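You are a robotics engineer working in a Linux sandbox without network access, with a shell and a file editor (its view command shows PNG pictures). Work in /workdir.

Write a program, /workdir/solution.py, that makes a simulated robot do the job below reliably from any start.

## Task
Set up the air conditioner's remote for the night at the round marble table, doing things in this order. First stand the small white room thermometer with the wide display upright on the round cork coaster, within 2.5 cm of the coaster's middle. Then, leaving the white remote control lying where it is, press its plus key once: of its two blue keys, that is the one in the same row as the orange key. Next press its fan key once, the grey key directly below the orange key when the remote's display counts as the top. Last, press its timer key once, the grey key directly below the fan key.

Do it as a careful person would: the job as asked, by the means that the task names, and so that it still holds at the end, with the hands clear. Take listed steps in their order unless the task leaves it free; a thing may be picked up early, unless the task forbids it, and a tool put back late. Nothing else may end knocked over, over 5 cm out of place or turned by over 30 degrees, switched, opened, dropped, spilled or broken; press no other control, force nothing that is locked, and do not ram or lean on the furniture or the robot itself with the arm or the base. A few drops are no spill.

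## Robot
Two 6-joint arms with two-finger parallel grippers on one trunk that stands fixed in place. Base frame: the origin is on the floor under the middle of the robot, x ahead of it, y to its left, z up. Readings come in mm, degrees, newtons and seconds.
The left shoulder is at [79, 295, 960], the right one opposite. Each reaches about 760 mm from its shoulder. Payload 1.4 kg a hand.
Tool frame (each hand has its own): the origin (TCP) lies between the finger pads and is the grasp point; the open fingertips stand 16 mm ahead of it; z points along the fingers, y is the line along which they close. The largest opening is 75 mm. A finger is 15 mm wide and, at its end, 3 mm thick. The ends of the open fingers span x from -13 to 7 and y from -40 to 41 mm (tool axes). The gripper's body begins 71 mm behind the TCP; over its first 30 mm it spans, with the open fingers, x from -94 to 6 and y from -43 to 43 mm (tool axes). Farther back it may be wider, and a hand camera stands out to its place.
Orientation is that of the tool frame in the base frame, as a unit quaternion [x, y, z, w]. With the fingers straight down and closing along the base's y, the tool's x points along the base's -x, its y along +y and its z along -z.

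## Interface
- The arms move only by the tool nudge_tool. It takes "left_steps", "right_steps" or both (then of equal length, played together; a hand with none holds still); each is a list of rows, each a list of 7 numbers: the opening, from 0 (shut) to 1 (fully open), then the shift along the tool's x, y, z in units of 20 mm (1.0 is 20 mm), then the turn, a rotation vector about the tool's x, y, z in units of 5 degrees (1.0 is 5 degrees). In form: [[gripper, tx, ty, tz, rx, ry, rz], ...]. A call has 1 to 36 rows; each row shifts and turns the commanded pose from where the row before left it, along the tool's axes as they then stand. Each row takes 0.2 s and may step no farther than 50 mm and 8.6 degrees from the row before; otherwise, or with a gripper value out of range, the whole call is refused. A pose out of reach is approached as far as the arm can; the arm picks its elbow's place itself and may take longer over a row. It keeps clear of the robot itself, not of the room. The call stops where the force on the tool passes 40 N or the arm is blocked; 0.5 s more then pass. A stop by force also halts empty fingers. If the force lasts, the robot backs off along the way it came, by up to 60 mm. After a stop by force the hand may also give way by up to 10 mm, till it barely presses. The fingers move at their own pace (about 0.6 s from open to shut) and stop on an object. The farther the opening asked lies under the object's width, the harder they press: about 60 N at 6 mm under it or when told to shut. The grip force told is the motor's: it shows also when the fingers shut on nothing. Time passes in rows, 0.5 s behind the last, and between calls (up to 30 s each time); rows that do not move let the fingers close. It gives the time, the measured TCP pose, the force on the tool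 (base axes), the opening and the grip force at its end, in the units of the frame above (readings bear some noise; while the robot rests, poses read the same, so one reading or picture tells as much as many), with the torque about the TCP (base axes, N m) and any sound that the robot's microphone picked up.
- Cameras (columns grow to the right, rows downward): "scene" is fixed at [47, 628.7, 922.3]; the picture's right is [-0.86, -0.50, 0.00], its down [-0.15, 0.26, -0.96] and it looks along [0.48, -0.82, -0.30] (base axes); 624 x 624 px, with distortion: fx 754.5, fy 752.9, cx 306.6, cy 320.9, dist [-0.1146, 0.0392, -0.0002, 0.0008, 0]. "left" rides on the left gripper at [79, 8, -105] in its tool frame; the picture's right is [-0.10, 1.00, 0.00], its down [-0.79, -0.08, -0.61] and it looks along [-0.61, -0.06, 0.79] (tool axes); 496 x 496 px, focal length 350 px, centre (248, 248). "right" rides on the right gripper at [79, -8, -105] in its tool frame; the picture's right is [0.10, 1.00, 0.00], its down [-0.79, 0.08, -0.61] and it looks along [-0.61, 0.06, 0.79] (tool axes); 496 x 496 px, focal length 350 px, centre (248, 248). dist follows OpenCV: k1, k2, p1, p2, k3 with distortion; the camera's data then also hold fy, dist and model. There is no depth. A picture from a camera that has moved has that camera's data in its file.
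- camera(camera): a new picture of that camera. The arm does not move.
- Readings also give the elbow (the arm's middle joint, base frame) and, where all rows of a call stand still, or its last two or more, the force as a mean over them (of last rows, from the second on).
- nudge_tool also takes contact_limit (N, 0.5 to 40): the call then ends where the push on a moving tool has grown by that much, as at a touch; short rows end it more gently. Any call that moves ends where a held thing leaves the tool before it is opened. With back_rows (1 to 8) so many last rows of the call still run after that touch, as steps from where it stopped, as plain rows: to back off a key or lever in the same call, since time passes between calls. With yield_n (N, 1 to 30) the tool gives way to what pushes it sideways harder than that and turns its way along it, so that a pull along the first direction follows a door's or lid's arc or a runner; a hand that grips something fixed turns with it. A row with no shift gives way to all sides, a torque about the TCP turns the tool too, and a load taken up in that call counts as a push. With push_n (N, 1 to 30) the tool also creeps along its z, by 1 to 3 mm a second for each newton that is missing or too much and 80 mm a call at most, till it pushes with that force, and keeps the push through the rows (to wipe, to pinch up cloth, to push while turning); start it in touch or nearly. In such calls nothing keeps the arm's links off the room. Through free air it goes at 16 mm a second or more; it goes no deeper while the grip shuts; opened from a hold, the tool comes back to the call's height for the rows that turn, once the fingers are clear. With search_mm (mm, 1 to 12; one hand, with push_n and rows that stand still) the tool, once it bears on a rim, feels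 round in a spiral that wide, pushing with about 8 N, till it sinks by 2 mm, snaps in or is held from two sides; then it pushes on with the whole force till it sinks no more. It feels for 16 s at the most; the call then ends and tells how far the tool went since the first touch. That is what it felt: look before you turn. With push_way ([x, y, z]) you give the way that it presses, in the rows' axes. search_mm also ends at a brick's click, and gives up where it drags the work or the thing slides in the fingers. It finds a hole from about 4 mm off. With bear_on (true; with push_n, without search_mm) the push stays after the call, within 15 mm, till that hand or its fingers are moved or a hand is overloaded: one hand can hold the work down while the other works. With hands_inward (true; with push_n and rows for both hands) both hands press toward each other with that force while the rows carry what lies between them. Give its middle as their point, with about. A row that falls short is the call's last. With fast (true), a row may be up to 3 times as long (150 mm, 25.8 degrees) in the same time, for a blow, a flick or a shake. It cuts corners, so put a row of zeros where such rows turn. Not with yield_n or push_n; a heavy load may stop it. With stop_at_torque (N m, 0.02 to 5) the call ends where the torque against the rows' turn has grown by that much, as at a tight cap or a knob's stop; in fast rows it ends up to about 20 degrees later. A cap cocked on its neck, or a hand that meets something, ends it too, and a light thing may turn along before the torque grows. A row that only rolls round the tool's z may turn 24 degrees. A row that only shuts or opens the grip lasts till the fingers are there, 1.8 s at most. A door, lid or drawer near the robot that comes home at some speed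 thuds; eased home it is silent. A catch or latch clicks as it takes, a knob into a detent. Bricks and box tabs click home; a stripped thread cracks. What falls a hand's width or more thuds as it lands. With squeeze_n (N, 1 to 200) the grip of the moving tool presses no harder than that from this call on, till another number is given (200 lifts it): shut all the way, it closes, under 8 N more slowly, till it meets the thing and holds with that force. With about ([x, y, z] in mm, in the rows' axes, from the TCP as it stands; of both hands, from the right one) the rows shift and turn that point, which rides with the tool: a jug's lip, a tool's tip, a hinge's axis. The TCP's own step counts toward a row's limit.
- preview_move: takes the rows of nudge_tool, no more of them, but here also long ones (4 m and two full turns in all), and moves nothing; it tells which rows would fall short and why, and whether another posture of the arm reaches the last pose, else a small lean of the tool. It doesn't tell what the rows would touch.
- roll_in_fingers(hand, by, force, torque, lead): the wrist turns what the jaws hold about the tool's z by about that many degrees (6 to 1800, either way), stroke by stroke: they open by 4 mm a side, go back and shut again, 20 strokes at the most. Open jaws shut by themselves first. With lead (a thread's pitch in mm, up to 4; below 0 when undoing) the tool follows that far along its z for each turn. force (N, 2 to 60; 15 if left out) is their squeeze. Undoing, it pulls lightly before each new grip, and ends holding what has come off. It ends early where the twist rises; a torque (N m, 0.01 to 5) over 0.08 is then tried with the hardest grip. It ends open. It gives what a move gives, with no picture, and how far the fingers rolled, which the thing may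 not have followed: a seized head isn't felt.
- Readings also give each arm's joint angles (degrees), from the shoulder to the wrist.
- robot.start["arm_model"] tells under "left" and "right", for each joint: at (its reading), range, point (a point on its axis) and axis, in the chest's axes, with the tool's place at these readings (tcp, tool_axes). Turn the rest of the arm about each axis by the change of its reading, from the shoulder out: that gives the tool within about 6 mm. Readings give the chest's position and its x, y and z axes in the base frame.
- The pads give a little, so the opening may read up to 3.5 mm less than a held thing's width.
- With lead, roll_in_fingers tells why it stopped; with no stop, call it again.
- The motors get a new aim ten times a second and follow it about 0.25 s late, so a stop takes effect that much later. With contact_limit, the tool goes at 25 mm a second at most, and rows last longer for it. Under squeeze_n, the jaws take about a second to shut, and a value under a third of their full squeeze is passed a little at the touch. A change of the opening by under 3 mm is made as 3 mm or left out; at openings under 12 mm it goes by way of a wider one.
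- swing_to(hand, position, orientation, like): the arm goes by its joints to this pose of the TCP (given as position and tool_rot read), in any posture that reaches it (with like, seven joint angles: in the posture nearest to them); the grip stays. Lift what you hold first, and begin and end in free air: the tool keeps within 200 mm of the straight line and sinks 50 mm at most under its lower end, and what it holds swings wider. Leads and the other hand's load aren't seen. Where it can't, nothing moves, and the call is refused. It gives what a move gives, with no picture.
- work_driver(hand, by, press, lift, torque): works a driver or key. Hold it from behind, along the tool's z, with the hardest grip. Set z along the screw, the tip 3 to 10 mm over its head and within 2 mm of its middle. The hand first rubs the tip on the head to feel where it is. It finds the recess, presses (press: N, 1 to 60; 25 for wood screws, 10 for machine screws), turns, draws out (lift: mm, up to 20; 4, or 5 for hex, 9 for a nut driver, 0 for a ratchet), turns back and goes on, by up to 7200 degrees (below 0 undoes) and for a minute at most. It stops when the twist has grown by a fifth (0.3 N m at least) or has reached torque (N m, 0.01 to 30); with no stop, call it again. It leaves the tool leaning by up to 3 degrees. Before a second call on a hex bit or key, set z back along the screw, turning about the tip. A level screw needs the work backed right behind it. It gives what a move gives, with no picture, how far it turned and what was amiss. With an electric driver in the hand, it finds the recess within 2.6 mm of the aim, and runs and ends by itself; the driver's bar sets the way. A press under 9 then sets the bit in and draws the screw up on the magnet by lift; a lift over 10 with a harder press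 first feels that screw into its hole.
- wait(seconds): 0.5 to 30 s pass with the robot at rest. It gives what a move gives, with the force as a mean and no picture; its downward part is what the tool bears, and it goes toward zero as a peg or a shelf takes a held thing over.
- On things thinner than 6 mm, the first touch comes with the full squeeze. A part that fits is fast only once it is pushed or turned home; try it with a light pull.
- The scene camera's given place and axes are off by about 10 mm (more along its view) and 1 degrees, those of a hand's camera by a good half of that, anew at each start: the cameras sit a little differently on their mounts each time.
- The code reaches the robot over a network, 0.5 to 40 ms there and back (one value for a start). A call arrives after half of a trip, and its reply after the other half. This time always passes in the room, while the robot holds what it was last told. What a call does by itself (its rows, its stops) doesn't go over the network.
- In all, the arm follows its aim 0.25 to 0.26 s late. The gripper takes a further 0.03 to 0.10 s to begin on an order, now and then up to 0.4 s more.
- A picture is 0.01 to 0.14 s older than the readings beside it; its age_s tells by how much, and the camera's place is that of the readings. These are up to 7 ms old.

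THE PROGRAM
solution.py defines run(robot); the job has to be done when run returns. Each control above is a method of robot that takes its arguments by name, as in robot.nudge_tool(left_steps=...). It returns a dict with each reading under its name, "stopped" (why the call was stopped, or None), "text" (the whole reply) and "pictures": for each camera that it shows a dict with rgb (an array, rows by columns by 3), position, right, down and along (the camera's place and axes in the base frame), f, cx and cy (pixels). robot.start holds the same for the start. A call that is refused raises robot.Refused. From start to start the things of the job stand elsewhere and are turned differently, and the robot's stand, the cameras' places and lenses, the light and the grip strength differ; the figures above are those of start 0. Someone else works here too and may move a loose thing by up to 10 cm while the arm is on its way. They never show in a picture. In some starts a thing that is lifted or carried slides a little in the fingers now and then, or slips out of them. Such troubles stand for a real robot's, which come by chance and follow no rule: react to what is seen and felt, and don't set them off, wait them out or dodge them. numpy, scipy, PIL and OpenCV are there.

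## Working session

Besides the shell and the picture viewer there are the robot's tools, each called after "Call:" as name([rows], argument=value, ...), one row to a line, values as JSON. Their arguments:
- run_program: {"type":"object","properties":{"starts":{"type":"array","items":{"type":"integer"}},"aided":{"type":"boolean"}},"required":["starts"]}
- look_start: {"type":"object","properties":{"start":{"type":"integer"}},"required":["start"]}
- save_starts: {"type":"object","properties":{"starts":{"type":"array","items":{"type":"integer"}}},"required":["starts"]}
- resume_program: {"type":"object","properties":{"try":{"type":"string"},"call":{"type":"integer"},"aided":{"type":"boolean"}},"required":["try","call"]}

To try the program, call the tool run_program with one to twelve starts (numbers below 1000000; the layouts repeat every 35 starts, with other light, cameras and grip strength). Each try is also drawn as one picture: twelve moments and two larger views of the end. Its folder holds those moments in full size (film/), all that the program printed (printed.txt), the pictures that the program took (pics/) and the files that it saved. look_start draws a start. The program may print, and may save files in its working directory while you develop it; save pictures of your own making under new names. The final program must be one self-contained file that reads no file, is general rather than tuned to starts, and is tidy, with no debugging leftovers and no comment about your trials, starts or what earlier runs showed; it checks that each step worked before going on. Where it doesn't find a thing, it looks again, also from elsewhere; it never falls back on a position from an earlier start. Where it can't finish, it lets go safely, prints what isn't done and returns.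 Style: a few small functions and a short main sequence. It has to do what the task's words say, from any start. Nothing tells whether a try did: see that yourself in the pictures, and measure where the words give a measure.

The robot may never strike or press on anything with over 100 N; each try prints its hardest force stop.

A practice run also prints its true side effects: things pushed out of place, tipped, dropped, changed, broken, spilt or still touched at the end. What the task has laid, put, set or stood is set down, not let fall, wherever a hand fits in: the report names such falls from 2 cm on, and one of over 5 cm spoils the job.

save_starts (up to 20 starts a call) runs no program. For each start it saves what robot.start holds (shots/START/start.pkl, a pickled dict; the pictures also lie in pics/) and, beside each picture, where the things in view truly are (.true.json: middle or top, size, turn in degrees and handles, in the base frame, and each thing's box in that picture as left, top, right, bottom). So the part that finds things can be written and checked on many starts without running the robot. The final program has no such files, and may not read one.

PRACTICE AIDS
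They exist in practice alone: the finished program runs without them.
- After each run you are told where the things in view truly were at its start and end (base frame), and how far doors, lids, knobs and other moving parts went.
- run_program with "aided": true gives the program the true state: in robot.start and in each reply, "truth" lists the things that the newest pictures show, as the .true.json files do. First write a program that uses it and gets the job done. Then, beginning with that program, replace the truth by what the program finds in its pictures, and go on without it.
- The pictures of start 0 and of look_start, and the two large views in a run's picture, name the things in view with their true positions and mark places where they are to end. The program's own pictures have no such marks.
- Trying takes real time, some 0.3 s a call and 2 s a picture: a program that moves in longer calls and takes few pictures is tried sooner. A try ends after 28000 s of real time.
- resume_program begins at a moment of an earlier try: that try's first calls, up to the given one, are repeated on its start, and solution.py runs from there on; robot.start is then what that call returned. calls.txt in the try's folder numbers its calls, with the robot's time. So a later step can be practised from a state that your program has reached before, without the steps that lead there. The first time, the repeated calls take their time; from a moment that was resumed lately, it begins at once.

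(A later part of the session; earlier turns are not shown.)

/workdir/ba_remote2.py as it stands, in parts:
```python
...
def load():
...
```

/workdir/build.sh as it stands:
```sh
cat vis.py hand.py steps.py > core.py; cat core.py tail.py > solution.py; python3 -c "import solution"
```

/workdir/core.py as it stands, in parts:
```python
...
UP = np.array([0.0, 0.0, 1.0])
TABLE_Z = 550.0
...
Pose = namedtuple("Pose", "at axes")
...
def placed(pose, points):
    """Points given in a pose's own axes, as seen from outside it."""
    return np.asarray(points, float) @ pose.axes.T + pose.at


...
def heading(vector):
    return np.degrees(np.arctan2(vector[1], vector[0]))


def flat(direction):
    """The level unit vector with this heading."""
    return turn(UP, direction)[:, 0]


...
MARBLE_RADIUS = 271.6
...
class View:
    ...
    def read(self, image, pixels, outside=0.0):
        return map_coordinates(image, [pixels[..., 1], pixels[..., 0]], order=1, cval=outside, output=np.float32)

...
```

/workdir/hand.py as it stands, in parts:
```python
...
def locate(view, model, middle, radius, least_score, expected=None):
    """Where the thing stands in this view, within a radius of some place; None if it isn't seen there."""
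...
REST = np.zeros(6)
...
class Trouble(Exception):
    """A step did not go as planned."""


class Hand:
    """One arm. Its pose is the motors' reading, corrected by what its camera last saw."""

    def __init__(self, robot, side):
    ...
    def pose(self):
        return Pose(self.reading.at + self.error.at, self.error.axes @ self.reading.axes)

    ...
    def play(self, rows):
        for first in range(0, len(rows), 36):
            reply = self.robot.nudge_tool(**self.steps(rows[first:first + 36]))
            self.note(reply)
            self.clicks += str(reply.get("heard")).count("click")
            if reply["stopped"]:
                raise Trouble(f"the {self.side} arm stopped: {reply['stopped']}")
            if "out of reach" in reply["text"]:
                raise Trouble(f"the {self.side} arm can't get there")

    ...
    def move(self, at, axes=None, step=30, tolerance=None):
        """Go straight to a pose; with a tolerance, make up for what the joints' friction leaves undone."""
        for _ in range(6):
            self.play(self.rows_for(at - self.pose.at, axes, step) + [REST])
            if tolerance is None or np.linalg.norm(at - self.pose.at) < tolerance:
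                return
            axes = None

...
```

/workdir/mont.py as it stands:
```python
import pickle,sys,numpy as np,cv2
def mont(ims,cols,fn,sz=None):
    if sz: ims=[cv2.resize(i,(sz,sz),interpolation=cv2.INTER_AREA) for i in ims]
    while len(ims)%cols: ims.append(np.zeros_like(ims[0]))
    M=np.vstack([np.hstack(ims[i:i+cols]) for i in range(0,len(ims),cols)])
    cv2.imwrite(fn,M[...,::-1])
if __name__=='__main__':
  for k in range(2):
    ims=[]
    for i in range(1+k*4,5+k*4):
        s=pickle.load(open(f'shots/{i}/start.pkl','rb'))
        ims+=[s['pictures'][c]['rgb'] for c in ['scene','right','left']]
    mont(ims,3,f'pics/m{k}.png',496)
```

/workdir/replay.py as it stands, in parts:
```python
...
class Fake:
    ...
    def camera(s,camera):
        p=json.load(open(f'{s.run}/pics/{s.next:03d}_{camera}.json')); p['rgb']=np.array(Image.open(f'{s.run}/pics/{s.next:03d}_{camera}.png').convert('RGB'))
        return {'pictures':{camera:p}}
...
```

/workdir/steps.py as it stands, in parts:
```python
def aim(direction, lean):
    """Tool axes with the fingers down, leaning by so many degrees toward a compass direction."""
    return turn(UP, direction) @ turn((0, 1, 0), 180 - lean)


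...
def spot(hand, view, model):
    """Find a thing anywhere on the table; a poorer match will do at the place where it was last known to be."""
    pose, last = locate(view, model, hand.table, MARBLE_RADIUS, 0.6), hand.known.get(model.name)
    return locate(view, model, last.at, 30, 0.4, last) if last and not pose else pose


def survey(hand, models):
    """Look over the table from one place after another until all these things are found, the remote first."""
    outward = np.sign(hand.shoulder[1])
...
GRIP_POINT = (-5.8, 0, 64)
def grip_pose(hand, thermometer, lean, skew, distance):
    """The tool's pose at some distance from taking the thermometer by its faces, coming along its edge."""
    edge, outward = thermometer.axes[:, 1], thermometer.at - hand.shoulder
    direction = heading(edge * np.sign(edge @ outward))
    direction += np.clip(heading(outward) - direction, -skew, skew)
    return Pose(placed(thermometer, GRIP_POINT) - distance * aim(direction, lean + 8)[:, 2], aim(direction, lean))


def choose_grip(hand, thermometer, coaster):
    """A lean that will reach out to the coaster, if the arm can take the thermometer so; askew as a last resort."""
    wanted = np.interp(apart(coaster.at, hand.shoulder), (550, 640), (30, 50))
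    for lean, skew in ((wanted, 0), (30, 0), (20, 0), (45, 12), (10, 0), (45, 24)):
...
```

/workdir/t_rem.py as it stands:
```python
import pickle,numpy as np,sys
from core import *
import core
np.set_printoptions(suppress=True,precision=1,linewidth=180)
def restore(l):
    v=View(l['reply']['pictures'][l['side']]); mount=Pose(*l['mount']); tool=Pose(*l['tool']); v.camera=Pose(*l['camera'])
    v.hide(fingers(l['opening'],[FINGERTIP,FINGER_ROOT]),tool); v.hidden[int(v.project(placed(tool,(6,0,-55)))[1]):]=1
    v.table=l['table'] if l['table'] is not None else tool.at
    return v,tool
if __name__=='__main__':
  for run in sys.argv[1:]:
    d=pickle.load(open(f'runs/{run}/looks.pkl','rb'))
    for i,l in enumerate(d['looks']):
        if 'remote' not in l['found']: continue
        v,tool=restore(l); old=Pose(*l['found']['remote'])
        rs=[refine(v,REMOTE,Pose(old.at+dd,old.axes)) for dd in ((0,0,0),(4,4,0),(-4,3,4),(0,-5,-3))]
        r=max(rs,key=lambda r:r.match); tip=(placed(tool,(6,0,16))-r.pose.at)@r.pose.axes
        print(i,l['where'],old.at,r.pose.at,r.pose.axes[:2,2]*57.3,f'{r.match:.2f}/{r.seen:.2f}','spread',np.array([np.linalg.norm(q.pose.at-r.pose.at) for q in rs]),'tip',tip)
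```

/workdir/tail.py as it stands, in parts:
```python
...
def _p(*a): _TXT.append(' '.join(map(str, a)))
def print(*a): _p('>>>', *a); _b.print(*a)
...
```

```bash
cd /workdir && cat lg.sh; grep -v -E "^ *mv r|SIGHT" runs/037_start104/log.txt | cut -c1-200 | head -120
```

```text
# lg.sh RUN : one line per look
grep -E "look[0-9]+|held|thermometer|coaster|remote|LEAN|>>>|SIGHT|HEARD" runs/$1/log.txt | sed -E 's/ fing .*//; s/^ *mv .*HEARD/HEARD/; s/ +/ /g; s/thermometer/th/; s/watch_load/wl/' | cut -c1-100 | awk '/look/{printf "\n%s",$0; next}{printf " |%s",$0}' | cut -c1-260; echo
  look0 left __init__ tcp [425.6 163.1 832.5] err [0. 0.] dz 0.0 fing [ 3.4  7.8 -5.1] 0.49
  look1 right __init__ tcp [ 411.9 -184.   850.1] err [0. 0.] dz 0.0 fing [-3.7 -0.9 -2.9] 0.44
    mv l n5 ~[-33.9 -10.8   7.8] -> [394.6 144.8 835.9] F [3.8, -1.4, 0.0] w 74.9 el 88 t 4.3    
  look2 left survey tcp [394.1 144.9 836.3] err [0. 0.] dz 0.0 fing [ 3.4  7.8 -5.1] 0.49
     table 0.92/0.36 at [474.9 -26.2 544.1] up [ 2.4 -1. ]
     remote 1.00/0.58 at [437.9 -59.5 550.7] yaw 1.7 up [-0.1 -0.1]
     thermometer 0.99/0.49 at [522.4  54.  554.2] yaw -2.5 up [ 0.7 -0.6]
     coaster 0.97/1.00 at [687.6  67.1 544.6] yaw 3.8 up [ 1.4 -1.4]
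LEAN (np.float64(50.0), 0)
    mv l n12 ~[ 116.3 -110.2  -86.1] -> [525.9 159.1 694.5] F [-4.9, -0.7, 1.7] w 74.9 el 69 t 10.0    
  look3 left grasp tcp [525.6 160.4 693.2] err [-1.  -2.4] dz -0.9 fing [ 3.4  7.8 -5.1] 0.49
     thermometer 0.93/0.73 at [530.4  51.1 547.4] yaw -1.4 up [-0.8  1.1]
    mv l n5 ~[ -1.2 -41.7 -42.6] -> [525.5 120.6 652.9] F [-4.8, 1.1, 3.1] w 74.9 el 68 t 11.9    
  look4 left grasp tcp [525.2 122.1 656.3] err [ 0.  -1.6] dz 3.8 fing [ 3.4  7.8 -5.1] 0.49
     thermometer 0.91/0.76 at [528.8  51.4 547.9] yaw -1.7 up [-0.1 -0. ]
    mv l n5 ~[ -1.2 -43.9 -26.6] -> [526.   74.6 628.7] F [-3.6, 0.8, 2.8] w 74.9 el 65 t 14.3    
    mv l n2 ~[-2.3  4.  -3.6] -> [526.3  75.4 628.1] F [-0.4, 0.6, 2.1] w 74.9 el 66 t 15.2    
    mv l n2 ~[-2.6  3.3 -3. ] -> [520.9  78.6 622.4] F [0.0, 0.2, 1.7] w 74.9 el 67 t 16.2    
    mv l n2 ~[2.8 0.  2.7] -> [521.3  78.5 622.4] F [-3.1, 1.1, 2.7] w 74.9 el 66 t 17.1    
    mv l n2 ~[2.4 0.1 2.7] -> [521.8  78.5 623.8] F [-5.0, 0.1, 2.0] w 74.9 el 66 t 18.0    
  look5 left grasp tcp [521.4  79.8 629.3] err [ 0.  -1.6] dz 5.8 fing [ 3.4  7.8 -5.1] 0.49
     thermometer 0.88/0.73 at [531.3  53.9 549. ] yaw -1.6 up [-0.1 -0.1]
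    mv l n3 ~[  4.  -22.4 -14.3] -> [528.4  59.8 611.2] F [-3.8, 1.1, 3.8] w 74.9 el 60 t 19.6    
    mv l n2 ~[-3.  -2.5 -1.9] -> [528.   56.9 610.3] F [0.0, 1.2, 1.5] w 74.9 el 60 t 20.5    
    mv l n2 ~[-2.6  0.4 -1. ] -> [522.6  57.4 606.2] F [1.5, 0.3, 0.1] w 74.9 el 62 t 21.4    
    mv l n2 ~[ 2.8 -0.1  3.1] -> [523.5  57.7 607.5] F [-4.2, 0.7, 0.2] w 74.9 el 61 t 22.4    
    mv l n2 ~[ 1.9 -0.4  1.8] -> [526.7  57.  609.8] F [-4.0, 0.9, 1.1] w 74.9 el 60 t 23.3    
  look6 left grasp tcp [526.3  58.2 616.3] err [-0.1 -1.4] dz 6.8 fing [ 3.4  7.8 -5.1] 0.49
     thermometer 0.78/0.72 at [530.7  52.4 549.7] yaw -1.7 up [ 0.1 -0.1]
    mv l n3 ~[0. 0. 0.] -> [528.5  56.2 611.9] F [-2.7, 0.8, 1.4] w 37.8 el 59 t 25.8    
    mv l n3 ~[0. 0. 0.] -> [528.4  56.2 611.9] F [-3.1, 0.7, 1.8] w 19.5 el 59 t 27.1    
    mv l n3 ~[ 0.6 -0.3 22. ] -> [518.   59.5 617.3] F [4.3, -0.5, -4.6] w 19.5 el 63 t 28.2    
    mv l n3 ~[10.6 -3.3 16.5] -> [525.   57.4 633.1] F [1.4, 0.3, -4.1] w 19.5 el 60 t 29.3    
  look7 left watch_load tcp [524.6  58.7 640.3] err [-0.2 -1.5] dz 7.1 fing [ 3.4  7.8 -5.1] 0.49
     held 0.92/0.51 at [527.5  54.4 571.6] up [ 2. -1.] moved [ 2.8 -1.4  0.4]
    mv l n7 ~[23.7 17.6  1.9] -> [554.6  67.9 635.4] F [3.8, -0.4, -4.8] w 19.5 el 80 t 31.4    
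  look8 left watch_load tcp [553.6  69.  642.3] err [-0.2 -1.5] dz 7.1 fing [ 3.4  7.8 -5.1] 0.49
     held 0.78/0.52 at [560.9  66.6 573.7] up [ 0.1 -0.1] moved [ 0.  -0.2 -0.1]
    mv l n7 ~[22.7 18.4  0.6] -> [582.2  80.8 638.8] F [2.2, -1.1, -3.8] w 19.5 el 84 t 33.5    
  look9 left watch_load tcp [581.2  81.5 645.5] err [-0.2 -1.5] dz 7.1 fing [ 3.4  7.8 -5.1] 0.49
     held 0.97/0.51 at [588.9  82.4 577. ] up [-0.1 -0.4] moved [-0.2  0.1 -0. ]
    mv l n6 ~[21.5 15.3 -1.6] -> [611.9  88.5 651.5] F [-5.2, 2.6, 3.6] w 19.5 el 80 t 35.4    
  look10 left watch_load tcp [610.9  89.1 658.3] err [-0.2 -1.5] dz 7.1 fing [ 3.4  7.8 -5.1] 0.49
     held 0.87/0.51 at [619.4  91.6 590. ] up [-1.5  0.7] moved [0.1 0.1 0.1]
     coaster 0.95/0.22 at [694.1  77.5 544.1] yaw 5.1 up [0.3 0.2]
    mv l n6 ~[ 51.8  -9.7 -21.8] -> [662.8  75.7 629.6] F [-7.7, 2.6, 3.4] w 19.5 el 49 t 37.3    
  look11 left watch_load tcp [661.8  76.2 642.3] err [-0.2 -1.5] dz 13.1 fing [ 3.4  7.8 -5.1] 0.49
     held 0.90/0.51 at [668.4  79.8 573.8] up [ 0.1 -0.1] moved [ 0. -0.  0.]
     coaster 0.97/0.34 at [694.3  81.6 550.1] yaw 8.8 up [-1.5 -1.5]
    mv l n3 ~[22.7  3.3 -8.4] -> [674.6  83.7 601.2] F [7.1, -3.4, -7.1] w 19.5 el 22 t 38.6    
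    mv l n3 ~[ 8.7 -4.2 21.4] -> [702.   74.5 656.6] F [-2.5, 0.5, 3.6] w 19.5 el 16 t 39.8    
    mv l n4 ~[-18.3   4.9 -34.1] -> [677.5  82.1 602.7] F [10.1, -3.4, -5.2] w 19.5 el 29 t 41.1    
    mv l n3 ~[ 7.4 -3.2 19.1] -> [682.6  80.3 613.9] F [10.5, -3.9, -6.2] w 19.5 el 26 t 42.2    
    mv l n2 ~[ 2.4 -1.4  7.9] -> [680.7  80.1 618.4] F [0.8, -0.5, -2.8] w 19.5 el 26 t 43.2    
    mv l n2 ~[ 4.  -1.1  3.7] -> [699.8  73.4 650.5] F [-3.7, 2.6, 3.5] w 19.5 el 17 t 44.1    
  look12 left watch_load tcp [698.8  73.8 662.7] err [-0.2 -1.5] dz 13.0 fing [ 3.4  7.8 -5.1] 0.49
     held 0.89/0.51 at [707.5  76.8 594.4] up [-1.7  0.5] moved [ 0. -0. -0.]
     coaster NONE ['1.00/0.12', '1.00/0.12', '0.64/0.17']
>>> Starting over: the coaster is no longer where it was.
    mv l n3 ~[0. 0. 0.] -> [693.3  75.7 640. ] F [-2.6, 0.7, 3.2] w 19.5 el 16 t 45.6    
    mv l n2 ~[ 0. -0. -3.] -> [695.2  74.9 640.5] F [-1.0, 0.0, 2.1] w 19.5 el 16 t 46.5    
    mv l n2 ~[-0.  0. -3.] -> [690.9  76.2 632. ] F [-1.7, 0.6, 0.6] w 19.5 el 15 t 47.8    
    mv l n2 ~[ 0. -0. -3.] -> [691.   76.1 632. ] F [-0.7, 0.3, 0.7] w 19.5 el 15 t 48.6    left hand out of reach, approached as far as the arm can: row 1 (row 1: the arm is stretched; short by 4.0 m
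    mv l n3 ~[0. 0. 0.] -> [695.2  74.3 639.1] F [-0.7, 0.6, 0.8] w 33.5 el 15 t 49.9    
    mv l n3 ~[0. 0. 0.] -> [695.   74.8 638.4] F [-0.5, 0.4, 1.0] w 74.9 el 15 t 51.4    
    mv l n7 ~[-50.2  16.8  66.7] -> [635.5  95.4 688.2] F [4.5, -0.4, -3.1] w 74.9 el 73 t 53.4    
    mv l n12 ~[-175.5   -4.5  261.6] -> [339.9 122.3 829.4] F [4.0, -2.2, -1.7] w 74.9 el 82 t 56.3    
  look13 left survey tcp [339.9 122.5 842.4] err [-0.2 -1.5] dz 13.0 fing [ 3.4  7.8 -5.1] 0.49
     table 1.00/0.56 at [480.4 -27.4 561.7] up [ 1.5 -0.9]
     remote 1.00/0.67 at [439.2 -60.2 550.1] yaw 1.9 up [-0.1 -0.2]
     thermometer NONE ['0.37/0.18', '0.36/0.19', '0.28/0.15']
     thermometer NONE ['0.60/0.08', '0.53/0.07', '0.43/0.06']
     coaster NONE ['0.77/0.28', '0.17/1.00', '0.05/0.48']
     coaster NONE ['0.77/0.28', '0.77/0.28', '0.77/0.28']
    mv l n5 ~[ 94.4 -62.   37.9] -> [434.1  56.6 851. ] F [-8.3, 6.1, -0.7] w 74.9 el 57 t 59.5    
  look14 left survey tcp [433.5  56.7 846.9] err [-1. -3.] dz -4.9 fing [ 3.4  7.8 -5.1] 0.49
     table 0.89/0.35 at [495.7 -28.6 546.2] up [-0.8 -0.2]
     remote 1.00/0.87 at [442.6 -57.9 550.8] yaw 1.7 up [-0.4 -0.3]
     thermometer NONE ['0.58/0.48', '0.52/0.51', '0.50/0.51']
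     thermometer NONE ['0.80/0.12', '0.42/0.23', '0.33/0.30']
     coaster 0.99/0.78 at [691.2  69.6 545.3] yaw 0.6 up [ 1.  -0.1]
    mv l n7 ~[-46.1 157.1  -0.1] -> [423.2 218.6 829. ] F [5.2, -1.6, -0.6] w 74.9 el 76 t 63.1    
  look15 left survey tcp [423.1 218.6 829. ] err [-1.3 -2.2] dz -0.6 fing [ 3.4  7.8 -5.1] 0.49
     table 0.89/0.32 at [481.9 -32.8 553.3] up [0.4 0.8]
     remote 1.00/0.83 at [434.6 -57.  552.1] yaw 2.1 up [-0.1 -0.2]
     thermometer NONE ['0.90/0.45', '0.90/0.45', '0.77/0.36']
     thermometer 0.77/0.44 at [687.7  74.8 572.7] yaw 71.0 up [ 0.1 -0.3]
     coaster 0.95/0.51 at [682.4  69.5 547.7] yaw -3.9 up [ 0.4 -0.1]
    mv l n4 ~[-44.8  75.8   8.4] -> [393.  297.8 843.1] F [4.8, -0.7, 0.0] w 74.9 el 97 t 66.6    
  look16 right survey tcp [ 398.  -141.7  848. ] err [0. 0.] dz 0.0 fing [-3.8 -0.9 -2.9] 0.52
     table 0.83/0.38 at [488.2 -15.2 556.3] up [ 0.4 -2.6]
     remote 1.00/0.86 at [442.9 -60.6 551.1] yaw 5.1 up [-0.3  0.2]
  look17 right hover tcp [493.1 -63.2 636.2] err [-2.6 -0.4] dz -1.5 fing [-3.8 -0.9 -2.9] 0.52
     remote 1.00/0.98 at [446.4 -61.6 552.1] yaw 6.1 up [-0.6  1.3]
  look18 right hover tcp [485.7 -66.8 622.8] err [-2.6 -0.4] dz -1.5 fing [-3.8 -0.9 -2.9] 0.52
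     remote 1.00/1.00 at [445.6 -61.2 551.4] yaw 6.1 up [-0.6  1.1]
  look19 right hover tcp [477.5 -70.2 608.4] err [-2.6 -0.4] dz -1.5 fing [-3.8 -0.9 -2.9] 0.52
     remote 1.00/0.93 at [444.3 -60.4 551. ] yaw 6.2 up [-0.5  1. ]
  look20 right hover tcp [471.8 -72.8 601.8] err [-2.6 -0.4] dz -1.5 fing [-3.8 -0.9 -2.9] 0.52
     remote 1.00/0.87 at [444.5 -59.7 551.4] yaw 6.1 up [-0.5  0.9]
  look21 right hover tcp [467.2 -23.2 633.9] err [-2.6 -0.4] dz -1.5 fing [-3.8 -0.9 -2.9] 0.52
     remote 1.00/0.98 at [446.9 -58.6 553.6] yaw 5.9 up [-0.6  1.1]
  look22 right hover tcp [470.1 -24.5 634. ] err [-2.6 -0.4] dz -1.5 fing [-3.8 -0.9 -2.9] 0.52
     remote 1.00/0.95 at [448.  -60.7 553. ] yaw 5.7 up [-0.6  1.2]
  look23 right hover tcp [455.5 -36.4 612.1] err [-2.6 -0.4] dz -1.5 fing [-3.8 -0.9 -2.9] 0.52
     remote 1.00/0.99 at [445.9 -59.8 552.1] yaw 5.7 up [-0.4  1. ]
  look24 right hover tcp [451.2 -38.2 603.3] err [-2.6 -0.4] dz -1.5 fing [-3.8 -0.9 -2.9] 0.52
     remote 1.00/0.93 at [445.5 -58.7 551.9] yaw 5.8 up [-0.4  1. ]
  look25 right hover tcp [452.9 -25.1 636.3] err [-2.6 -0.4] dz -1.5 fing [-3.8 -0.9 -2.9] 0.52
     remote 1.00/1.00 at [446.  -57.2 553.4] yaw 6.0 up [-0.5  1. ]
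  look26 right hover tcp [450.9 -23.5 634.7] err [-2.6 -0.4] dz -1.5 fing [-3.8 -0.9 -2.9] 0.52
     remote 1.00/1.00 at [445.8 -57.7 552.9] yaw 5.9 up [-0.5  1.1]
  look27 right hover tcp [434.  -35.8 609.6] err [-2.6 -0.4] dz -1.5 fing [-3.8 -0.9 -2.9] 0.52
     remote 1.00/0.88 at [444.8 -57.9 552. ] yaw 5.8 up [-0.3  0.8]
  look28 right hover tcp [429.3 -37.9 601. ] err [-2.6 -0.4] dz -1.5 fing [-3.8 -0.9 -2.9] 0.52
     remote 1.00/0.91 at [444.  -57.  551.4] yaw 5.8 up [-0.3  0.8]
>>> heard 1 1 1 looks 29
```

```bash
cd /workdir && cat vw.py; grep -v -E "^ *mv r|SIGHT" runs/037_start174/log.txt | cut -c1-260 | sed -n 1,90p
```

```text
"""vw.py RUN cols size looks... : pictures with the fitted outlines"""
import sys,pickle,numpy as np,cv2
from core import *
from t_rem import restore
from mont import mont
d=pickle.load(open(f'runs/{sys.argv[1]}/looks.pkl','rb')); cols,sz=int(sys.argv[2]),int(sys.argv[3]); ims=[]
M={'thermometer':THERMOMETER,'coaster':COASTER,'remote':REMOTE}
for i in map(int,sys.argv[4:]):
    l=d['looks'][i]; v,tool=restore(l); im=cv2.resize(l['reply']['pictures'][l['side']]['rgb'],(sz,sz),interpolation=cv2.INTER_CUBIC); k=sz/496
    for n,p in l['found'].items():
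        pts,nm,gaps,_=edges(v,M[n].parts,Pose(*p),3)
        for q,g in zip((v.project(pts)+.5)*k,gaps): cv2.circle(im,(int(q[0]),int(q[1])),1,(0,255,0) if abs(g)<1.6 else (255,0,0),-1)
    cv2.putText(im,f'{i} {l["where"]}',(3,14),0,.5,(255,255,0),1); ims.append(im)
mont(ims,cols,'pics/m.png')
  look0 left __init__ tcp [417.1 205.6 856.6] err [0. 0.] dz 0.0 fing [ 3.2 -0.  -3.8] 0.54
  look1 right __init__ tcp [ 394.4 -213.3  851. ] err [0. 0.] dz 0.0 fing [  3.5  -8.3 -10. ] 0.33
    mv l n5 ~[-36.9 -53.9 -16.2] -> [397.1 144.4 844.2] F [-1.5, 0.3, 1.4] w 74.9 el 87 t 4.2    
  look2 left survey tcp [397.  144.2 844.1] err [0. 0.] dz 0.0 fing [ 3.2 -0.  -3.8] 0.54
     table 0.89/0.36 at [472.9 -21.9 541.2] up [ 2.8 -1.8]
     remote 1.00/0.72 at [438.5 -59.4 550.5] yaw 1.8 up [ 0.  -0.2]
     thermometer 0.99/0.49 at [523.   54.3 553.9] yaw -2.3 up [ 0.8 -0.8]
     coaster 0.96/1.00 at [687.9  67.4 544.6] yaw 2.1 up [ 1.6 -1.7]
LEAN (np.float64(50.0), 0)
    mv l n12 ~[ 114.  -109.9 -100. ] -> [520.2 160.2 684.9] F [-5.6, -0.2, 2.7] w 74.9 el 70 t 8.9    
  look3 left grasp tcp [519.7 160.3 684.3] err [-1.8 -2.8] dz -0.6 fing [ 3.2 -0.  -3.8] 0.54
     thermometer 0.92/0.76 at [532.3  50.4 548.7] yaw -1.0 up [-1.3  1.2]
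    mv l n5 ~[  5.5 -42.1 -32.6] -> [527.9 121.3 653.5] F [0.9, 0.9, 0.5] w 74.9 el 68 t 10.9    
  look4 left grasp tcp [527.6 121.3 656.8] err [-0.6 -1.5] dz 3.3 fing [ 3.2 -0.  -3.8] 0.54
     thermometer 0.77/0.75 at [528.8  50.8 548.3] yaw -1.5 up [ 0.2 -0.1]
    mv l n5 ~[ -3.9 -43.7 -26.9] -> [521.8  76.8 627.6] F [-8.7, 1.2, 5.0] w 74.9 el 66 t 13.2    
  look5 left grasp tcp [521.8  76.5 632.2] err [-0.7 -1.6] dz 4.8 fing [ 3.2 -0.  -3.8] 0.54
     thermometer 0.84/0.68 at [531.   50.7 548.2] yaw -1.4 up [-0.4 -0.2]
    mv l n3 ~[  3.1 -22.2 -18.2] -> [524.4  54.8 610.2] F [-2.7, 1.2, 2.2] w 74.9 el 61 t 14.9    
  look6 left grasp tcp [524.   54.4 616.6] err [-0.8 -1.2] dz 6.6 fing [ 3.2 -0.  -3.8] 0.54
     thermometer 0.77/0.69 at [531.1  52.1 550.1] yaw -1.2 up [ 0.  -0.1]
    mv l n3 ~[0. 0. 0.] -> [524.4  54.  608.7] F [-2.1, 1.2, 3.0] w 38.1 el 61 t 16.8    
    mv l n3 ~[0. 0. 0.] -> [525.2  53.4 609.5] F [-5.2, 1.0, 2.4] w 19.5 el 61 t 18.1    
    mv l n3 ~[ 0.6 -0.3 22. ] -> [513.8  57.3 612.7] F [3.4, -0.3, -4.2] w 19.5 el 64 t 19.2    
    mv l n3 ~[11.4 -3.9 18.8] -> [524.9  54.6 631.1] F [-1.0, 0.3, -4.3] w 19.5 el 61 t 20.4    
  look7 left watch_load tcp [524.5  54.4 637.4] err [-0.9 -1.2] dz 6.6 fing [ 3.2 -0.  -3.8] 0.54
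     held 0.77/0.60 at [528.   53.5 571.5] up [ 1.2 -1. ] moved [-0.4 -0.5  0.3]
    mv l n7 ~[25.6 19.5  2. ] -> [555.6  65.4 633.3] F [3.1, -1.0, -4.5] w 19.5 el 78 t 22.5    
  look8 left watch_load tcp [555.7  65.4 640.2] err [-0.9 -1.2] dz 6.6 fing [ 3.2 -0.  -3.8] 0.54
     held 0.73/0.58 at [561.   66.  574.1] up [ 0.5 -0.1] moved [ 0.3 -0.1 -0.2]
    mv l n7 ~[23.  20.3  0.1] -> [581.2  82.3 632.1] F [-0.2, 1.2, -0.9] w 19.5 el 83 t 24.6    
  look9 left watch_load tcp [580.7  82.5 638.6] err [-0.9 -1.2] dz 6.6 fing [ 3.2 -0.  -3.8] 0.54
     held 0.77/0.59 at [584.7  85.4 572.7] up [ 0.6 -0.4] moved [-0.5 -0.1  0.1]
    mv l n6 ~[25.8 14.8  3.3] -> [618.1  88.1 651.4] F [-3.7, 2.0, 0.7] w 19.5 el 78 t 26.5    
  look10 left watch_load tcp [617.6  87.9 657.9] err [-0.9 -1.2] dz 6.6 fing [ 3.2 -0.  -3.8] 0.54
     held 0.84/0.60 at [623.7  90.9 592.2] up [-2.4  0.7] moved [ 0.3 -0.2  0. ]
     coaster 0.97/0.20 at [691.8  77.5 543.6] yaw -5.5 up [0.6 0.2]
    mv l n5 ~[ 48.   -9.2 -24.6] -> [667.3  73.4 629. ] F [2.2, -1.0, 0.5] w 19.5 el 46 t 28.2    
  look11 left watch_load tcp [666.9  73.5 641.9] err [-0.9 -1.2] dz 13.0 fing [ 3.2 -0.  -3.8] 0.54
     held 0.84/0.60 at [670.5  77.3 576. ] up [-0.3  0.2] moved [-0.1  0.   0. ]
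     coaster 0.95/0.29 at [692.4  80.7 550.4] yaw -11.2 up [-0.9 -1.2]
    mv l n3 ~[ 18.6   4.7 -11.7] -> [668.7  84.9 590.9] F [2.5, -2.4, -2.6] w 19.5 el 18 t 29.7    
    mv l n4 ~[16.  -6.6 28.6] -> [685.   79.4 614.4] F [-0.5, -0.4, 0.0] w 19.5 el 15 t 30.6    left hand out of reach, approached as far as the arm can: row 1 (row 1: the arm is stretched; short by 9.0 mm and 0.0 degrees)
>>> Starting over: the left arm can't get there.
    mv l n3 ~[0. 0. 0.] -> [693.5  76.3 629.8] F [0.1, -0.8, 0.0] w 19.5 el 16 t 31.8    
    mv l n3 ~[0. 0. 0.] -> [693.3  76.2 629.5] F [0.2, -0.1, 1.9] w 33.3 el 16 t 33.1    
    mv l n3 ~[0. 0. 0.] -> [694.3  75.8 631.3] F [-2.0, 1.2, 3.0] w 74.9 el 17 t 34.6    
    mv l n7 ~[-47.1  16.1  69.1] -> [623.6 100.9 668.3] F [-5.1, 1.1, -1.5] w 74.9 el 74 t 36.6    
    mv l n2 ~[-0.9  0.3 19.1] -> [637.4  96.6 701.7] F [2.1, -1.3, -2.4] w 74.9 el 74 t 37.5    
    mv l n12 ~[-173.9   -7.   257.9] -> [337.1 122.4 828.4] F [2.8, -1.2, -1.3] w 74.9 el 81 t 40.4    
  look12 left survey tcp [337.  122.1 840.8] err [-0.9 -1.2] dz 12.6 fing [ 3.2 -0.  -3.8] 0.54
     table 1.00/0.54 at [477.7 -28.3 560.7] up [ 2.1 -0.8]
     remote 1.00/0.77 at [439.  -60.8 550.2] yaw 1.9 up [-0.  -0.4]
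     thermometer NONE ['0.29/0.14', '0.27/0.17', '0.27/0.18']
     thermometer NONE ['0.23/0.05', '0.23/0.06', '0.00/0.00']
     coaster NONE ['0.14/1.00', '0.00/0.58', '0.00/0.40']
     coaster NONE ['0.37/0.13', '0.37/0.13', '0.37/0.13']
    mv l n6 ~[ 96.1 -62.3  40.6] -> [436.1  58.  854.4] F [-5.6, 3.3, 0.2] w 74.9 el 54 t 43.6    
  look13 left survey tcp [436.2  57.7 848.9] err [-1.8 -3.3] dz -5.6 fing [ 3.2 -0.  -3.8] 0.54
     table 0.87/0.35 at [496.9 -27.3 546.1] up [-0.9 -0.3]
     remote 1.00/0.90 at [443.8 -57.3 550.4] yaw 2.0 up [-0.4 -0.4]
     thermometer NONE ['0.60/0.48', '0.59/0.48', '0.56/0.51']
     thermometer NONE ['0.89/0.19', '0.46/0.31', '0.46/0.29']
     coaster 0.92/0.74 at [690.6  70.8 547.3] yaw 4.7 up [0.7 1.3]
    mv l n7 ~[-48.4 156.5  -1.7] -> [423.2 217.9 832.3] F [9.0, -2.4, -1.2] w 74.9 el 76 t 47.1    
  look14 left survey tcp [423.  217.6 831. ] err [-2.1 -2.4] dz -1.2 fing [ 3.2 -0.  -3.8] 0.54
     table 0.91/0.31 at [480.6 -33.  552.8] up [0.6 1. ]
     remote 1.00/0.86 at [434.4 -56.9 552. ] yaw 2.1 up [ 0.  -0.3]
     thermometer NONE ['0.82/0.45', '0.79/0.45', '0.70/0.47']
     thermometer 0.75/0.44 at [676.3  73.8 572.6] yaw 74.2 up [0.1 0.3]
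     coaster 0.96/0.71 at [683.4  69.8 545.6] yaw -3.6 up [ 0.5 -0.9]
    mv l n4 ~[-44.7  76.8   5.6] -> [390.4 302.5 841.4] F [3.2, -0.6, -0.8] w 74.9 el 97 t 50.2    
  look15 right survey tcp [ 393.6 -141.7  842.4] err [0. 0.] dz 0.0 fing [ 3.3 -8.2 -9.8] 0.53
     table 0.82/0.38 at [487.7 -19.7 554. ] up [ 0.7 -1.8]
     remote 1.00/0.85 at [443.7 -60.1 550.2] yaw 4.7 up [-0.4  0.2]
  look16 right hover tcp [492.7 -62.8 634.2] err [-1.8 -0.7] dz -1.5 fing [ 3.3 -8.2 -9.8] 0.53
     remote 1.00/0.93 at [446.1 -59.4 552.4] yaw 5.3 up [-0.5  0.9]
  look17 right hover tcp [487.2 -63.7 622.8] err [-1.8 -0.7] dz -1.5 fing [ 3.3 -8.2 -9.8] 0.53
     remote 1.00/1.00 at [445.7 -58.9 551.8] yaw 5.3 up [-0.5  0.8]
  look18 right hover tcp [477.2 -68.8 609.2] err [-1.8 -0.7] dz -1.5 fing [ 3.3 -8.2 -9.8] 0.53
     remote 1.00/0.93 at [445.  -58.7 551.7] yaw 5.3 up [-0.4  0.7]
  look19 right hover tcp [472.4 -71.4 602.3] err [-1.8 -0.7] dz -1.5 fing [ 3.3 -8.2 -9.8] 0.53
     remote 1.00/0.88 at [444.5 -58.7 551.4] yaw 5.3 up [-0.3  0.7]
  look20 right hover tcp [470.5 -22.3 635.5] err [-1.8 -0.7] dz -1.5 fing [ 3.3 -8.2 -9.8] 0.53
     remote 0.99/0.88 at [447.6 -57.7 553.8] yaw 4.9 up [-0.6  0.8]
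  look21 right hover tcp [469.1 -24.  633.6] err [-1.8 -0.7] dz -1.5 fing [ 3.3 -8.2 -9.8] 0.53
     remote 0.99/0.90 at [447.3 -58.6 553.1] yaw 4.9 up [-0.5  0.9]
  look22 right hover tcp [456.5 -32.  611.9] err [-1.8 -0.7] dz -1.5 fing [ 3.3 -8.2 -9.8] 0.53
     remote 0.99/0.95 at [446.  -58.2 552.2] yaw 4.9 up [-0.4  0.7]
  look23 right hover tcp [449.1 -37.6 601.8] err [-1.8 -0.7] dz -1.5 fing [ 3.3 -8.2 -9.8] 0.53
```

```bash
cd /workdir && for f in steps_019.py steps_025.py; do grep -n "def set_down" -A13 $f; done; python3 - <<'EOF'
import pickle,numpy as np,glob,re
np.set_printoptions(suppress=True,precision=1)
s=pickle.load(open('shots/34/start.pkl','rb')); a=s['arm_model']['left']
for k in a: print(k,np.array(a[k]))
rows=[]
for f in sorted(glob.glob('runs/0[23]*/log.txt')):
    t=open(f).read().split('\n')
    el=[int(m.group(1)) for l in t if (m:=re.search(r'mv l .* w (?:1[4-9]|2[0-5])\.\d el (\d+)',l))]
    c=[np.array(m.group(1).split(),float) for l in t if (m:=re.search(r'coaster \S+ at \[(.*?)\]',l))]
    ln=[l for l in t if l.startswith('LEAN')]
    if el and c and min(el)<50: rows.append((min(el),f[5:-8],int(f[5:-8].split('start')[1])%35,int(np.linalg.norm(c[0][:2]-[79,295])),ln[-1][5:40]))
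for r in sorted(rows): print(r)
EOF
```

```text
138:def set_down(hand):
139-    """Go down in small steps till the hand lags behind them, as the thermometer bears on something."""
140-    top = hand.reading.at[2]
141-    for step in range(1, 20):
142-        hand.move(hand.pose.at - 3 * UP)
143-        if 3 * step - (top - hand.reading.at[2]) > 6 and foot_of(hand)[2] < TABLE_Z + 18:
144-            return
145-
146-
147-def let_go(hand):
148-    """Put down whatever the hand holds, open it, and draw it back."""
149-    if hand.load and hand.opening > 12:
150-        set_down(hand)
151-    hand.load = None
151:def set_down(hand):
152-    """Go down in small steps till the hand lags behind them, as the thermometer bears on something."""
153-    top = hand.reading.at[2]
154-    hand.play([REST] * 3)
155-    for step in range(20):
156-        lag = 3 * step - (top - hand.reading.at[2])
157-        if hand.opening < 12 or lag > (6 if foot_of(hand)[2] < TABLE_Z + 16 else 15):
158-            return
159-        hand.move(hand.pose.at - 3 * UP)
160-
161-
162-def let_go(hand):
163-    """Put down whatever the hand holds, open it, and draw it back."""
164-    with suppress(Trouble):
at [24.  41.3  0.  85.5 53.7 90.3 23.8]
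range [[-148.  173.]
 [ -88.  118.]
 [   0.    0.]
 [   2.  175.]
 [ -88.   88.]
 [   2.  178.]
 [-118.  118.]]
point [[ 60.  300.  -40.9]
 [ 78.3 291.8   0. ]
 [ 78.3 291.8   0. ]
 [237.4 220.8 198.3]
 [449.4 126.3  99.5]
 [484.9 110.5  25.2]
 [448.6 126.9  -9.8]]
axis [[ 0.   0.  -1. ]
 [ 0.4  0.9  0. ]
 [ 0.   0.   0. ]
 [ 0.4  0.9  0. ]
 [ 0.4  0.9  0. ]
 [ 0.9 -0.4 -0. ]
 [ 0.  -0.   1. ]]
slides [False False False False False False False]
tcp [ 403.9  128.2 -140.5]
tool_axes [[-1.  0.  0.]
 [ 0.  1.  0.]
 [-0.  0. -1.]]
(15, '037_start104', 34, 649, '(np.float64(50.0), 0)')
(15, '037_start174', 34, 650, '(np.float64(50.0), 0)')
(16, '037_start69', 34, 650, '(np.float64(50.0), 0)')
(18, '037_start139', 34, 649, '(np.float64(50.0), 0)')
(40, '026_start108', 3, 626, '(np.float64(50.0), 0)')
(45, '027_start121', 16, 625, '(np.float64(50.0), 0)')
(46, '022_start18', 18, 630, '50.0')
(46, '023_start58', 23, 555, '(45, 12)')
(48, '022_start22', 22, 583, '41.821680743927246')
(48, '027_start123', 18, 624, '(np.float64(50.0), 0)')
(49, '020_start5', 5, 588, '42.89025079562664')
```

```bash
cd /workdir && python3 - <<'EOF'
s=open('steps.py').read()
def rep(a,b):
    global s
    assert s.count(a)==1,(a,s.count(a)); s=s.replace(a,b)
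rep('''    pose, last = locate(view, model, hand.table, MARBLE_RADIUS, 0.6), hand.known.get(model.name)
    return locate(view, model, last.at, 30, 0.4, last) if last and not pose else pose
''','''    pose, last = locate(view, model, hand.table, MARBLE_RADIUS, 0.6), hand.known.get(model.name)
    if last and not pose:
        place = np.r_[last.at[:2], TABLE_Z]
        return locate(view, model, place, 30, 0.4, Pose(place, last.axes))
    return pose
''')
rep('''    """The tool's pose at some distance from taking the thermometer by its faces, coming along its edge."""
    edge, outward = thermometer.axes[:, 1], thermometer.at - hand.shoulder
    direction = heading(edge * np.sign(edge @ outward))
    direction += np.clip(heading(outward) - direction, -skew, skew)
    return Pose(placed(thermometer, GRIP_POINT) - distance * aim(direction, lean + 8)[:, 2], aim(direction, lean))
''','''    """The tool's pose at some distance from taking the thermometer by its faces, coming along its edge.

    A hand that leans out for reach gains some more by taking the thermometer short of its middle.
    """
    edge, outward = thermometer.axes[:, 1], thermometer.at - hand.shoulder
    direction = heading(edge * np.sign(edge @ outward))
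    point = placed(thermometer, GRIP_POINT) - np.interp(lean, (45, 50), (0, 24)) * flat(direction)
    direction += np.clip(heading(outward) - direction, -skew, skew)
    return Pose(point - distance * aim(direction, lean + 8)[:, 2], aim(direction, lean))
''')
rep('''    top = hand.reading.at[2]
    hand.play([REST] * 3)
''','''    hand.play([REST] * 3)
    top = hand.reading.at[2]
''')
rep('''        hand.move(hand.pose.at - 3 * UP)
''','''        with suppress(OutOfReach):
            hand.move(hand.pose.at - 3 * UP)
''')
open('steps.py','w').write(s)
s=open('hand.py').read()
rep('''    """A step did not go as planned."""
''','''    """A step did not go as planned."""


class OutOfReach(Trouble):
    """The arm went only as far as it could."""
''')
rep('''raise Trouble(f"the {self.side} arm can't get there")''','''raise OutOfReach(f"the {self.side} arm can't get there")''')
open('hand.py','w').write(s)
s=open('tail.py').read()
s+='''
_sg = Hand.set_grip
def _set_grip(self, grip):
    if grip == 0.45:
        o = self.robot.r.camera(camera='left'); t = [x for x in (o.get('truth') or []) if 'thermo' in str(x.get('name'))]
        _p('RELEASE', str(t)[:330])
    _sg(self, grip)
Hand.set_grip = _set_grip
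'''
open('tail.py','w').write(s)
EOF
sh build.sh; head -c 900 shots/34/pics/*left*.true.json
```

```text
{"time_s": 0.0, "things": [{"name": "room thermometer", "centre": [529.0, 54.0, 592.0], "size": [92.0, 50.0, 84.0], "yaw": -90.0, "tilt": 0, "foot_top_z": [550.0, 634.0], "box": [133, 164, 227, 227]}, {"name": "coaster", "top": [687.0, 77.0, 556.0], "size": [80.0, 80.0], "yaw": 23.0}, {"name": "white remote plus key", "centre": [468.0, -79.0, 573.0], "handles": [[468.0, -79.0, 574.0]], "moves": "slides", "axis": [0.0, 0.0, -1.0], "now": -0.0, "shut_open": [0.0, 1.0], "box": [46, 144, 62, 156]}, {"name": "white remote fan key", "centre": [446.0, -45.0, 573.0], "handles": [[446.0, -45.0, 574.0]], "moves": "slides", "axis": [0.0, 0.0, -1.0], "now": -0.0, "shut_open": [0.0, 1.0], "box": [70, 122, 85, 133]}, {"name": "white remote timer key", "centre": [427.0, -46.0, 573.0], "handles": [[427.0, -46.0, 574.0]], "moves": "slides", "axis": [0.0, 0.0, -1.0], "now": -0.0, "shut_open": [0.0, 1.0], 
```

```bash
cd /workdir && python3 - <<'EOF'
s=open('tail.py').read()
s=s.replace("_p('RELEASE', str(t)[:330])","print('RELEASE', [(x['centre'], x.get('foot_top_z'), x.get('tilt')) for x in t], 'el', round(self.joints[3]))")
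open('tail.py','w').write(s)
EOF
sh build.sh
```

```text
(no output)
```

Call:
run_program(starts=[69,104,174], aided=true)

```text
start 69: the program ran to its end; ended at 93 s after 85 calls; force stops 0; side effects: none; picture: runs/038_start69/film.png
truly, at the start (base frame, mm): room thermometer middle [529.0, 54.0, 592.0], turned -90.0 degrees; coaster top [687.0, 77.0, 556.0], turned 23.0 degrees; white remote plus key middle [468.0, -79.0, 573.0], slid to -0.0 (shut 0.0, open 1.0); white remote fan key middle [446.0, -45.0, 573.0], slid to -0.0 (shut 0.0, open 1.0); white remote timer key middle [427.0, -46.0, 573.0], slid to -0.0 (shut 0.0, open 1.0); white remote light key middle [429.0, -82.0, 573.0], slid to -0.0 (shut 0.0, open 1.0); white remote minus key middle [448.0, -80.0, 573.0], slid to -0.0 (shut 0.0, open 1.0); white remote turbo key middle [428.0, -64.0, 573.0], slid to -0.0 (shut 0.0, open 1.0); white remote swing key middle [447.0, -63.0, 573.0], slid to -0.0 (shut 0.0, open 1.0); white remote mode key middle [467.0, -61.0, 573.0], slid to -0.0 (shut 0.0, open 1.0); white remote control middle [447.0, -63.0, 561.0], turned -86.0 degrees; white remote power key middle [466.0, -44.0, 573.0], slid to -0.0 (shut 0.0, open 1.0); round marble table middle [494.0, -32.0, 275.0], turned -90.0 degrees; remote stand middle [674.0, -112.0, 600.0], turned -90.0 degrees; coaster middle [687.0, 77.0, 553.0], turned 23.0 degrees
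truly, at the end (base frame, mm): room thermometer middle [692.0, 78.0, 598.0], turned -17.0 degrees; coaster top [687.0, 77.0, 556.0], turned 23.0 degrees; white remote plus key middle [468.0, -79.0, 573.0], slid to -0.0 (shut 0.0, open 1.0); white remote fan key middle [446.0, -45.0, 573.0], slid to -0.0 (shut 0.0, open 1.0); white remote timer key middle [427.0, -46.0, 573.0], slid to -0.0 (shut 0.0, open 1.0); white remote light key middle [429.0, -82.0, 573.0], slid to -0.0 (shut 0.0, open 1.0); white remote minus key middle [448.0, -80.0, 573.0], slid to -0.0 (shut 0.0, open 1.0); white remote turbo key middle [428.0, -64.0, 573.0], slid to -0.0 (shut 0.0, open 1.0); white remote swing key middle [447.0, -63.0, 573.0], slid to -0.0 (shut 0.0, open 1.0); white remote mode key middle [467.0, -61.0, 573.0], slid to -0.0 (shut 0.0, open 1.0); white remote control middle [447.0, -63.0, 561.0], turned -86.0 degrees; white remote power key middle [466.0, -44.0, 573.0], slid to -0.0 (shut 0.0, open 1.0); remote stand middle [674.0, -112.0, 600.0], turned -90.0 degrees
truly, parts that move: white remote plus key slides from 0 (shut) to 1 (open) mm: -0 at the start, -0 to 1.2 on the way, -0 at the end; white remote fan key slides from 0 (shut) to 1 (open) mm: -0 at the start, -0 to 1.2 on the way, -0 at the end; white remote timer key slides from 0 (shut) to 1 (open) mm: -0 at the start, -0 to 1.2 on the way, -0 at the end; white remote light key slides from 0 (shut) to 1 (open) mm: -0 at the start, -0 to -0 on the way, -0 at the end; white remote minus key slides from 0 (shut) to 1 (open) mm: -0 at the start, -0 to -0 on the way, -0 at the end; white remote turbo key slides from 0 (shut) to 1 (open) mm: -0 at the start, -0 to -0 on the way, -0 at the end; white remote swing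 key slides from 0 (shut) to 1 (open) mm: -0 at the start, -0 to -0 on the way, -0 at the end; white remote mode key slides from 0 (shut) to 1 (open) mm: -0 at the start, -0 to -0 on the way, -0 at the end
RELEASE [([691.0, 78.0, 600.0], [556.0, 644.0], 2)] el 46
heard 1 1 1 looks 28

start 104: the program ran to its end; ended at 98 s after 88 calls; force stops 0; side effects: none; picture: runs/038_start104/film.png
truly, at the start (base frame, mm): room thermometer middle [529.0, 54.0, 592.0], turned -90.0 degrees; coaster top [687.0, 77.0, 556.0], turned 23.0 degrees; white remote plus key middle [468.0, -79.0, 573.0], slid to -0.0 (shut 0.0, open 1.0); white remote fan key middle [446.0, -45.0, 573.0], slid to -0.0 (shut 0.0, open 1.0); white remote timer key middle [427.0, -46.0, 573.0], slid to -0.0 (shut 0.0, open 1.0); white remote light key middle [429.0, -82.0, 573.0], slid to -0.0 (shut 0.0, open 1.0); white remote minus key middle [448.0, -80.0, 573.0], slid to -0.0 (shut 0.0, open 1.0); white remote turbo key middle [428.0, -64.0, 573.0], slid to -0.0 (shut 0.0, open 1.0); white remote swing key middle [447.0, -63.0, 573.0], slid to -0.0 (shut 0.0, open 1.0); white remote mode key middle [467.0, -61.0, 573.0], slid to -0.0 (shut 0.0, open 1.0); white remote power key middle [466.0, -44.0, 573.0], slid to -0.0 (shut 0.0, open 1.0); white remote control middle [447.0, -63.0, 561.0], turned -86.0 degrees; coaster middle [687.0, 77.0, 553.0], turned 23.0 degrees; remote stand middle [674.0, -112.0, 600.0], turned -90.0 degrees; round marble table middle [494.0, -32.0, 275.0], turned -90.0 degrees
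truly, at the end (base frame, mm): room thermometer middle [694.0, 77.0, 598.0], turned -18.0 degrees; coaster top [687.0, 77.0, 556.0], turned 23.0 degrees; white remote plus key middle [468.0, -79.0, 573.0], slid to -0.0 (shut 0.0, open 1.0); white remote fan key middle [446.0, -45.0, 573.0], slid to -0.0 (shut 0.0, open 1.0); white remote timer key middle [427.0, -46.0, 573.0], slid to -0.0 (shut 0.0, open 1.0); white remote light key middle [429.0, -82.0, 573.0], slid to -0.0 (shut 0.0, open 1.0); white remote minus key middle [448.0, -80.0, 573.0], slid to -0.0 (shut 0.0, open 1.0); white remote turbo key middle [428.0, -64.0, 573.0], slid to -0.0 (shut 0.0, open 1.0); white remote swing key middle [447.0, -63.0, 573.0], slid to -0.0 (shut 0.0, open 1.0); white remote mode key middle [467.0, -61.0, 573.0], slid to -0.0 (shut 0.0, open 1.0); white remote control middle [447.0, -63.0, 561.0], turned -86.0 degrees; white remote power key middle [466.0, -44.0, 573.0], slid to -0.0 (shut 0.0, open 1.0); remote stand middle [674.0, -112.0, 600.0], turned -90.0 degrees
truly, parts that move: white remote plus key slides from 0 (shut) to 1 (open) mm: -0 at the start, -0 to 1.2 on the way, -0 at the end; white remote fan key slides from 0 (shut) to 1 (open) mm: -0 at the start, -0 to 1.2 on the way, -0 at the end; white remote timer key slides from 0 (shut) to 1 (open) mm: -0 at the start, -0 to 1.2 on the way, -0 at the end; white remote light key slides from 0 (shut) to 1 (open) mm: -0 at the start, -0 to -0 on the way, -0 at the end; white remote minus key slides from 0 (shut) to 1 (open) mm: -0 at the start, -0 to -0 on the way, -0 at the end; white remote turbo key slides from 0 (shut) to 1 (open) mm: -0 at the start, -0 to -0 on the way, -0 at the end; white remote swing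 key slides from 0 (shut) to 1 (open) mm: -0 at the start, -0 to -0 on the way, -0 at the end; white remote mode key slides from 0 (shut) to 1 (open) mm: -0 at the start, -0 to -0 on the way, -0 at the end
RELEASE [([694.0, 78.0, 600.0], [556.0, 644.0], 3)] el 44
heard 1 1 1 looks 28

start 174: the program ran to its end; ended at 145 s after 133 calls; force stops 0; side effects: none; picture: runs/038_start174/film.png
truly, at the start (base frame, mm): room thermometer middle [529.0, 54.0, 592.0], turned -90.0 degrees; coaster top [687.0, 77.0, 556.0], turned 23.0 degrees; white remote plus key middle [468.0, -79.0, 573.0], slid to -0.0 (shut 0.0, open 1.0); white remote fan key middle [446.0, -45.0, 573.0], slid to -0.0 (shut 0.0, open 1.0); white remote timer key middle [427.0, -46.0, 573.0], slid to -0.0 (shut 0.0, open 1.0); white remote light key middle [429.0, -82.0, 573.0], slid to -0.0 (shut 0.0, open 1.0); white remote minus key middle [448.0, -80.0, 573.0], slid to -0.0 (shut 0.0, open 1.0); white remote turbo key middle [428.0, -64.0, 573.0], slid to -0.0 (shut 0.0, open 1.0); white remote swing key middle [447.0, -63.0, 573.0], slid to -0.0 (shut 0.0, open 1.0); white remote mode key middle [467.0, -61.0, 573.0], slid to -0.0 (shut 0.0, open 1.0); white remote control middle [447.0, -63.0, 561.0], turned -86.0 degrees; white remote power key middle [466.0, -44.0, 573.0], slid to -0.0 (shut 0.0, open 1.0); remote stand middle [674.0, -112.0, 600.0], turned -90.0 degrees; round marble table middle [494.0, -32.0, 275.0], turned -90.0 degrees; coaster middle [687.0, 77.0, 553.0], turned 23.0 degrees
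truly, at the end (base frame, mm): room thermometer middle [687.0, 80.0, 598.0], turned -16.0 degrees; coaster top [687.0, 77.0, 556.0], turned 23.0 degrees; white remote plus key middle [468.0, -79.0, 573.0], slid to -0.0 (shut 0.0, open 1.0); white remote fan key middle [446.0, -45.0, 573.0], slid to -0.0 (shut 0.0, open 1.0); white remote timer key middle [427.0, -46.0, 573.0], slid to -0.0 (shut 0.0, open 1.0); white remote light key middle [429.0, -82.0, 573.0], slid to -0.0 (shut 0.0, open 1.0); white remote minus key middle [448.0, -80.0, 573.0], slid to -0.0 (shut 0.0, open 1.0); white remote turbo key middle [428.0, -64.0, 573.0], slid to -0.0 (shut 0.0, open 1.0); white remote swing key middle [447.0, -63.0, 573.0], slid to -0.0 (shut 0.0, open 1.0); white remote mode key middle [467.0, -61.0, 573.0], slid to -0.0 (shut 0.0, open 1.0); white remote control middle [447.0, -63.0, 561.0], turned -86.0 degrees; white remote power key middle [466.0, -44.0, 573.0], slid to -0.0 (shut 0.0, open 1.0); remote stand middle [674.0, -112.0, 600.0], turned -90.0 degrees
truly, parts that move: white remote plus key slides from 0 (shut) to 1 (open) mm: -0 at the start, -0 to 1.2 on the way, -0 at the end; white remote fan key slides from 0 (shut) to 1 (open) mm: -0 at the start, -0 to 1.2 on the way, -0 at the end; white remote timer key slides from 0 (shut) to 1 (open) mm: -0 at the start, -0 to 1.2 on the way, -0 at the end; white remote light key slides from 0 (shut) to 1 (open) mm: -0 at the start, -0 to -0 on the way, -0 at the end; white remote minus key slides from 0 (shut) to 1 (open) mm: -0 at the start, -0 to -0 on the way, -0 at the end; white remote turbo key slides from 0 (shut) to 1 (open) mm: -0 at the start, -0 to -0 on the way, -0 at the end; white remote swing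 key slides from 0 (shut) to 1 (open) mm: -0 at the start, -0 to -0 on the way, -0 at the end; white remote mode key slides from 0 (shut) to 1 (open) mm: -0 at the start, -0 to -0 on the way, -0 at the end
Starting over: the thermometer is no longer where it was.
Starting over: the coaster is no longer where it was.
RELEASE [([615.0, 93.0, 597.0], [551.0, 643.0], 4)] el 84
RELEASE [([687.0, 80.0, 602.0], [555.0, 649.0], 7)] el 54
heard 1 1 1 looks 40
```

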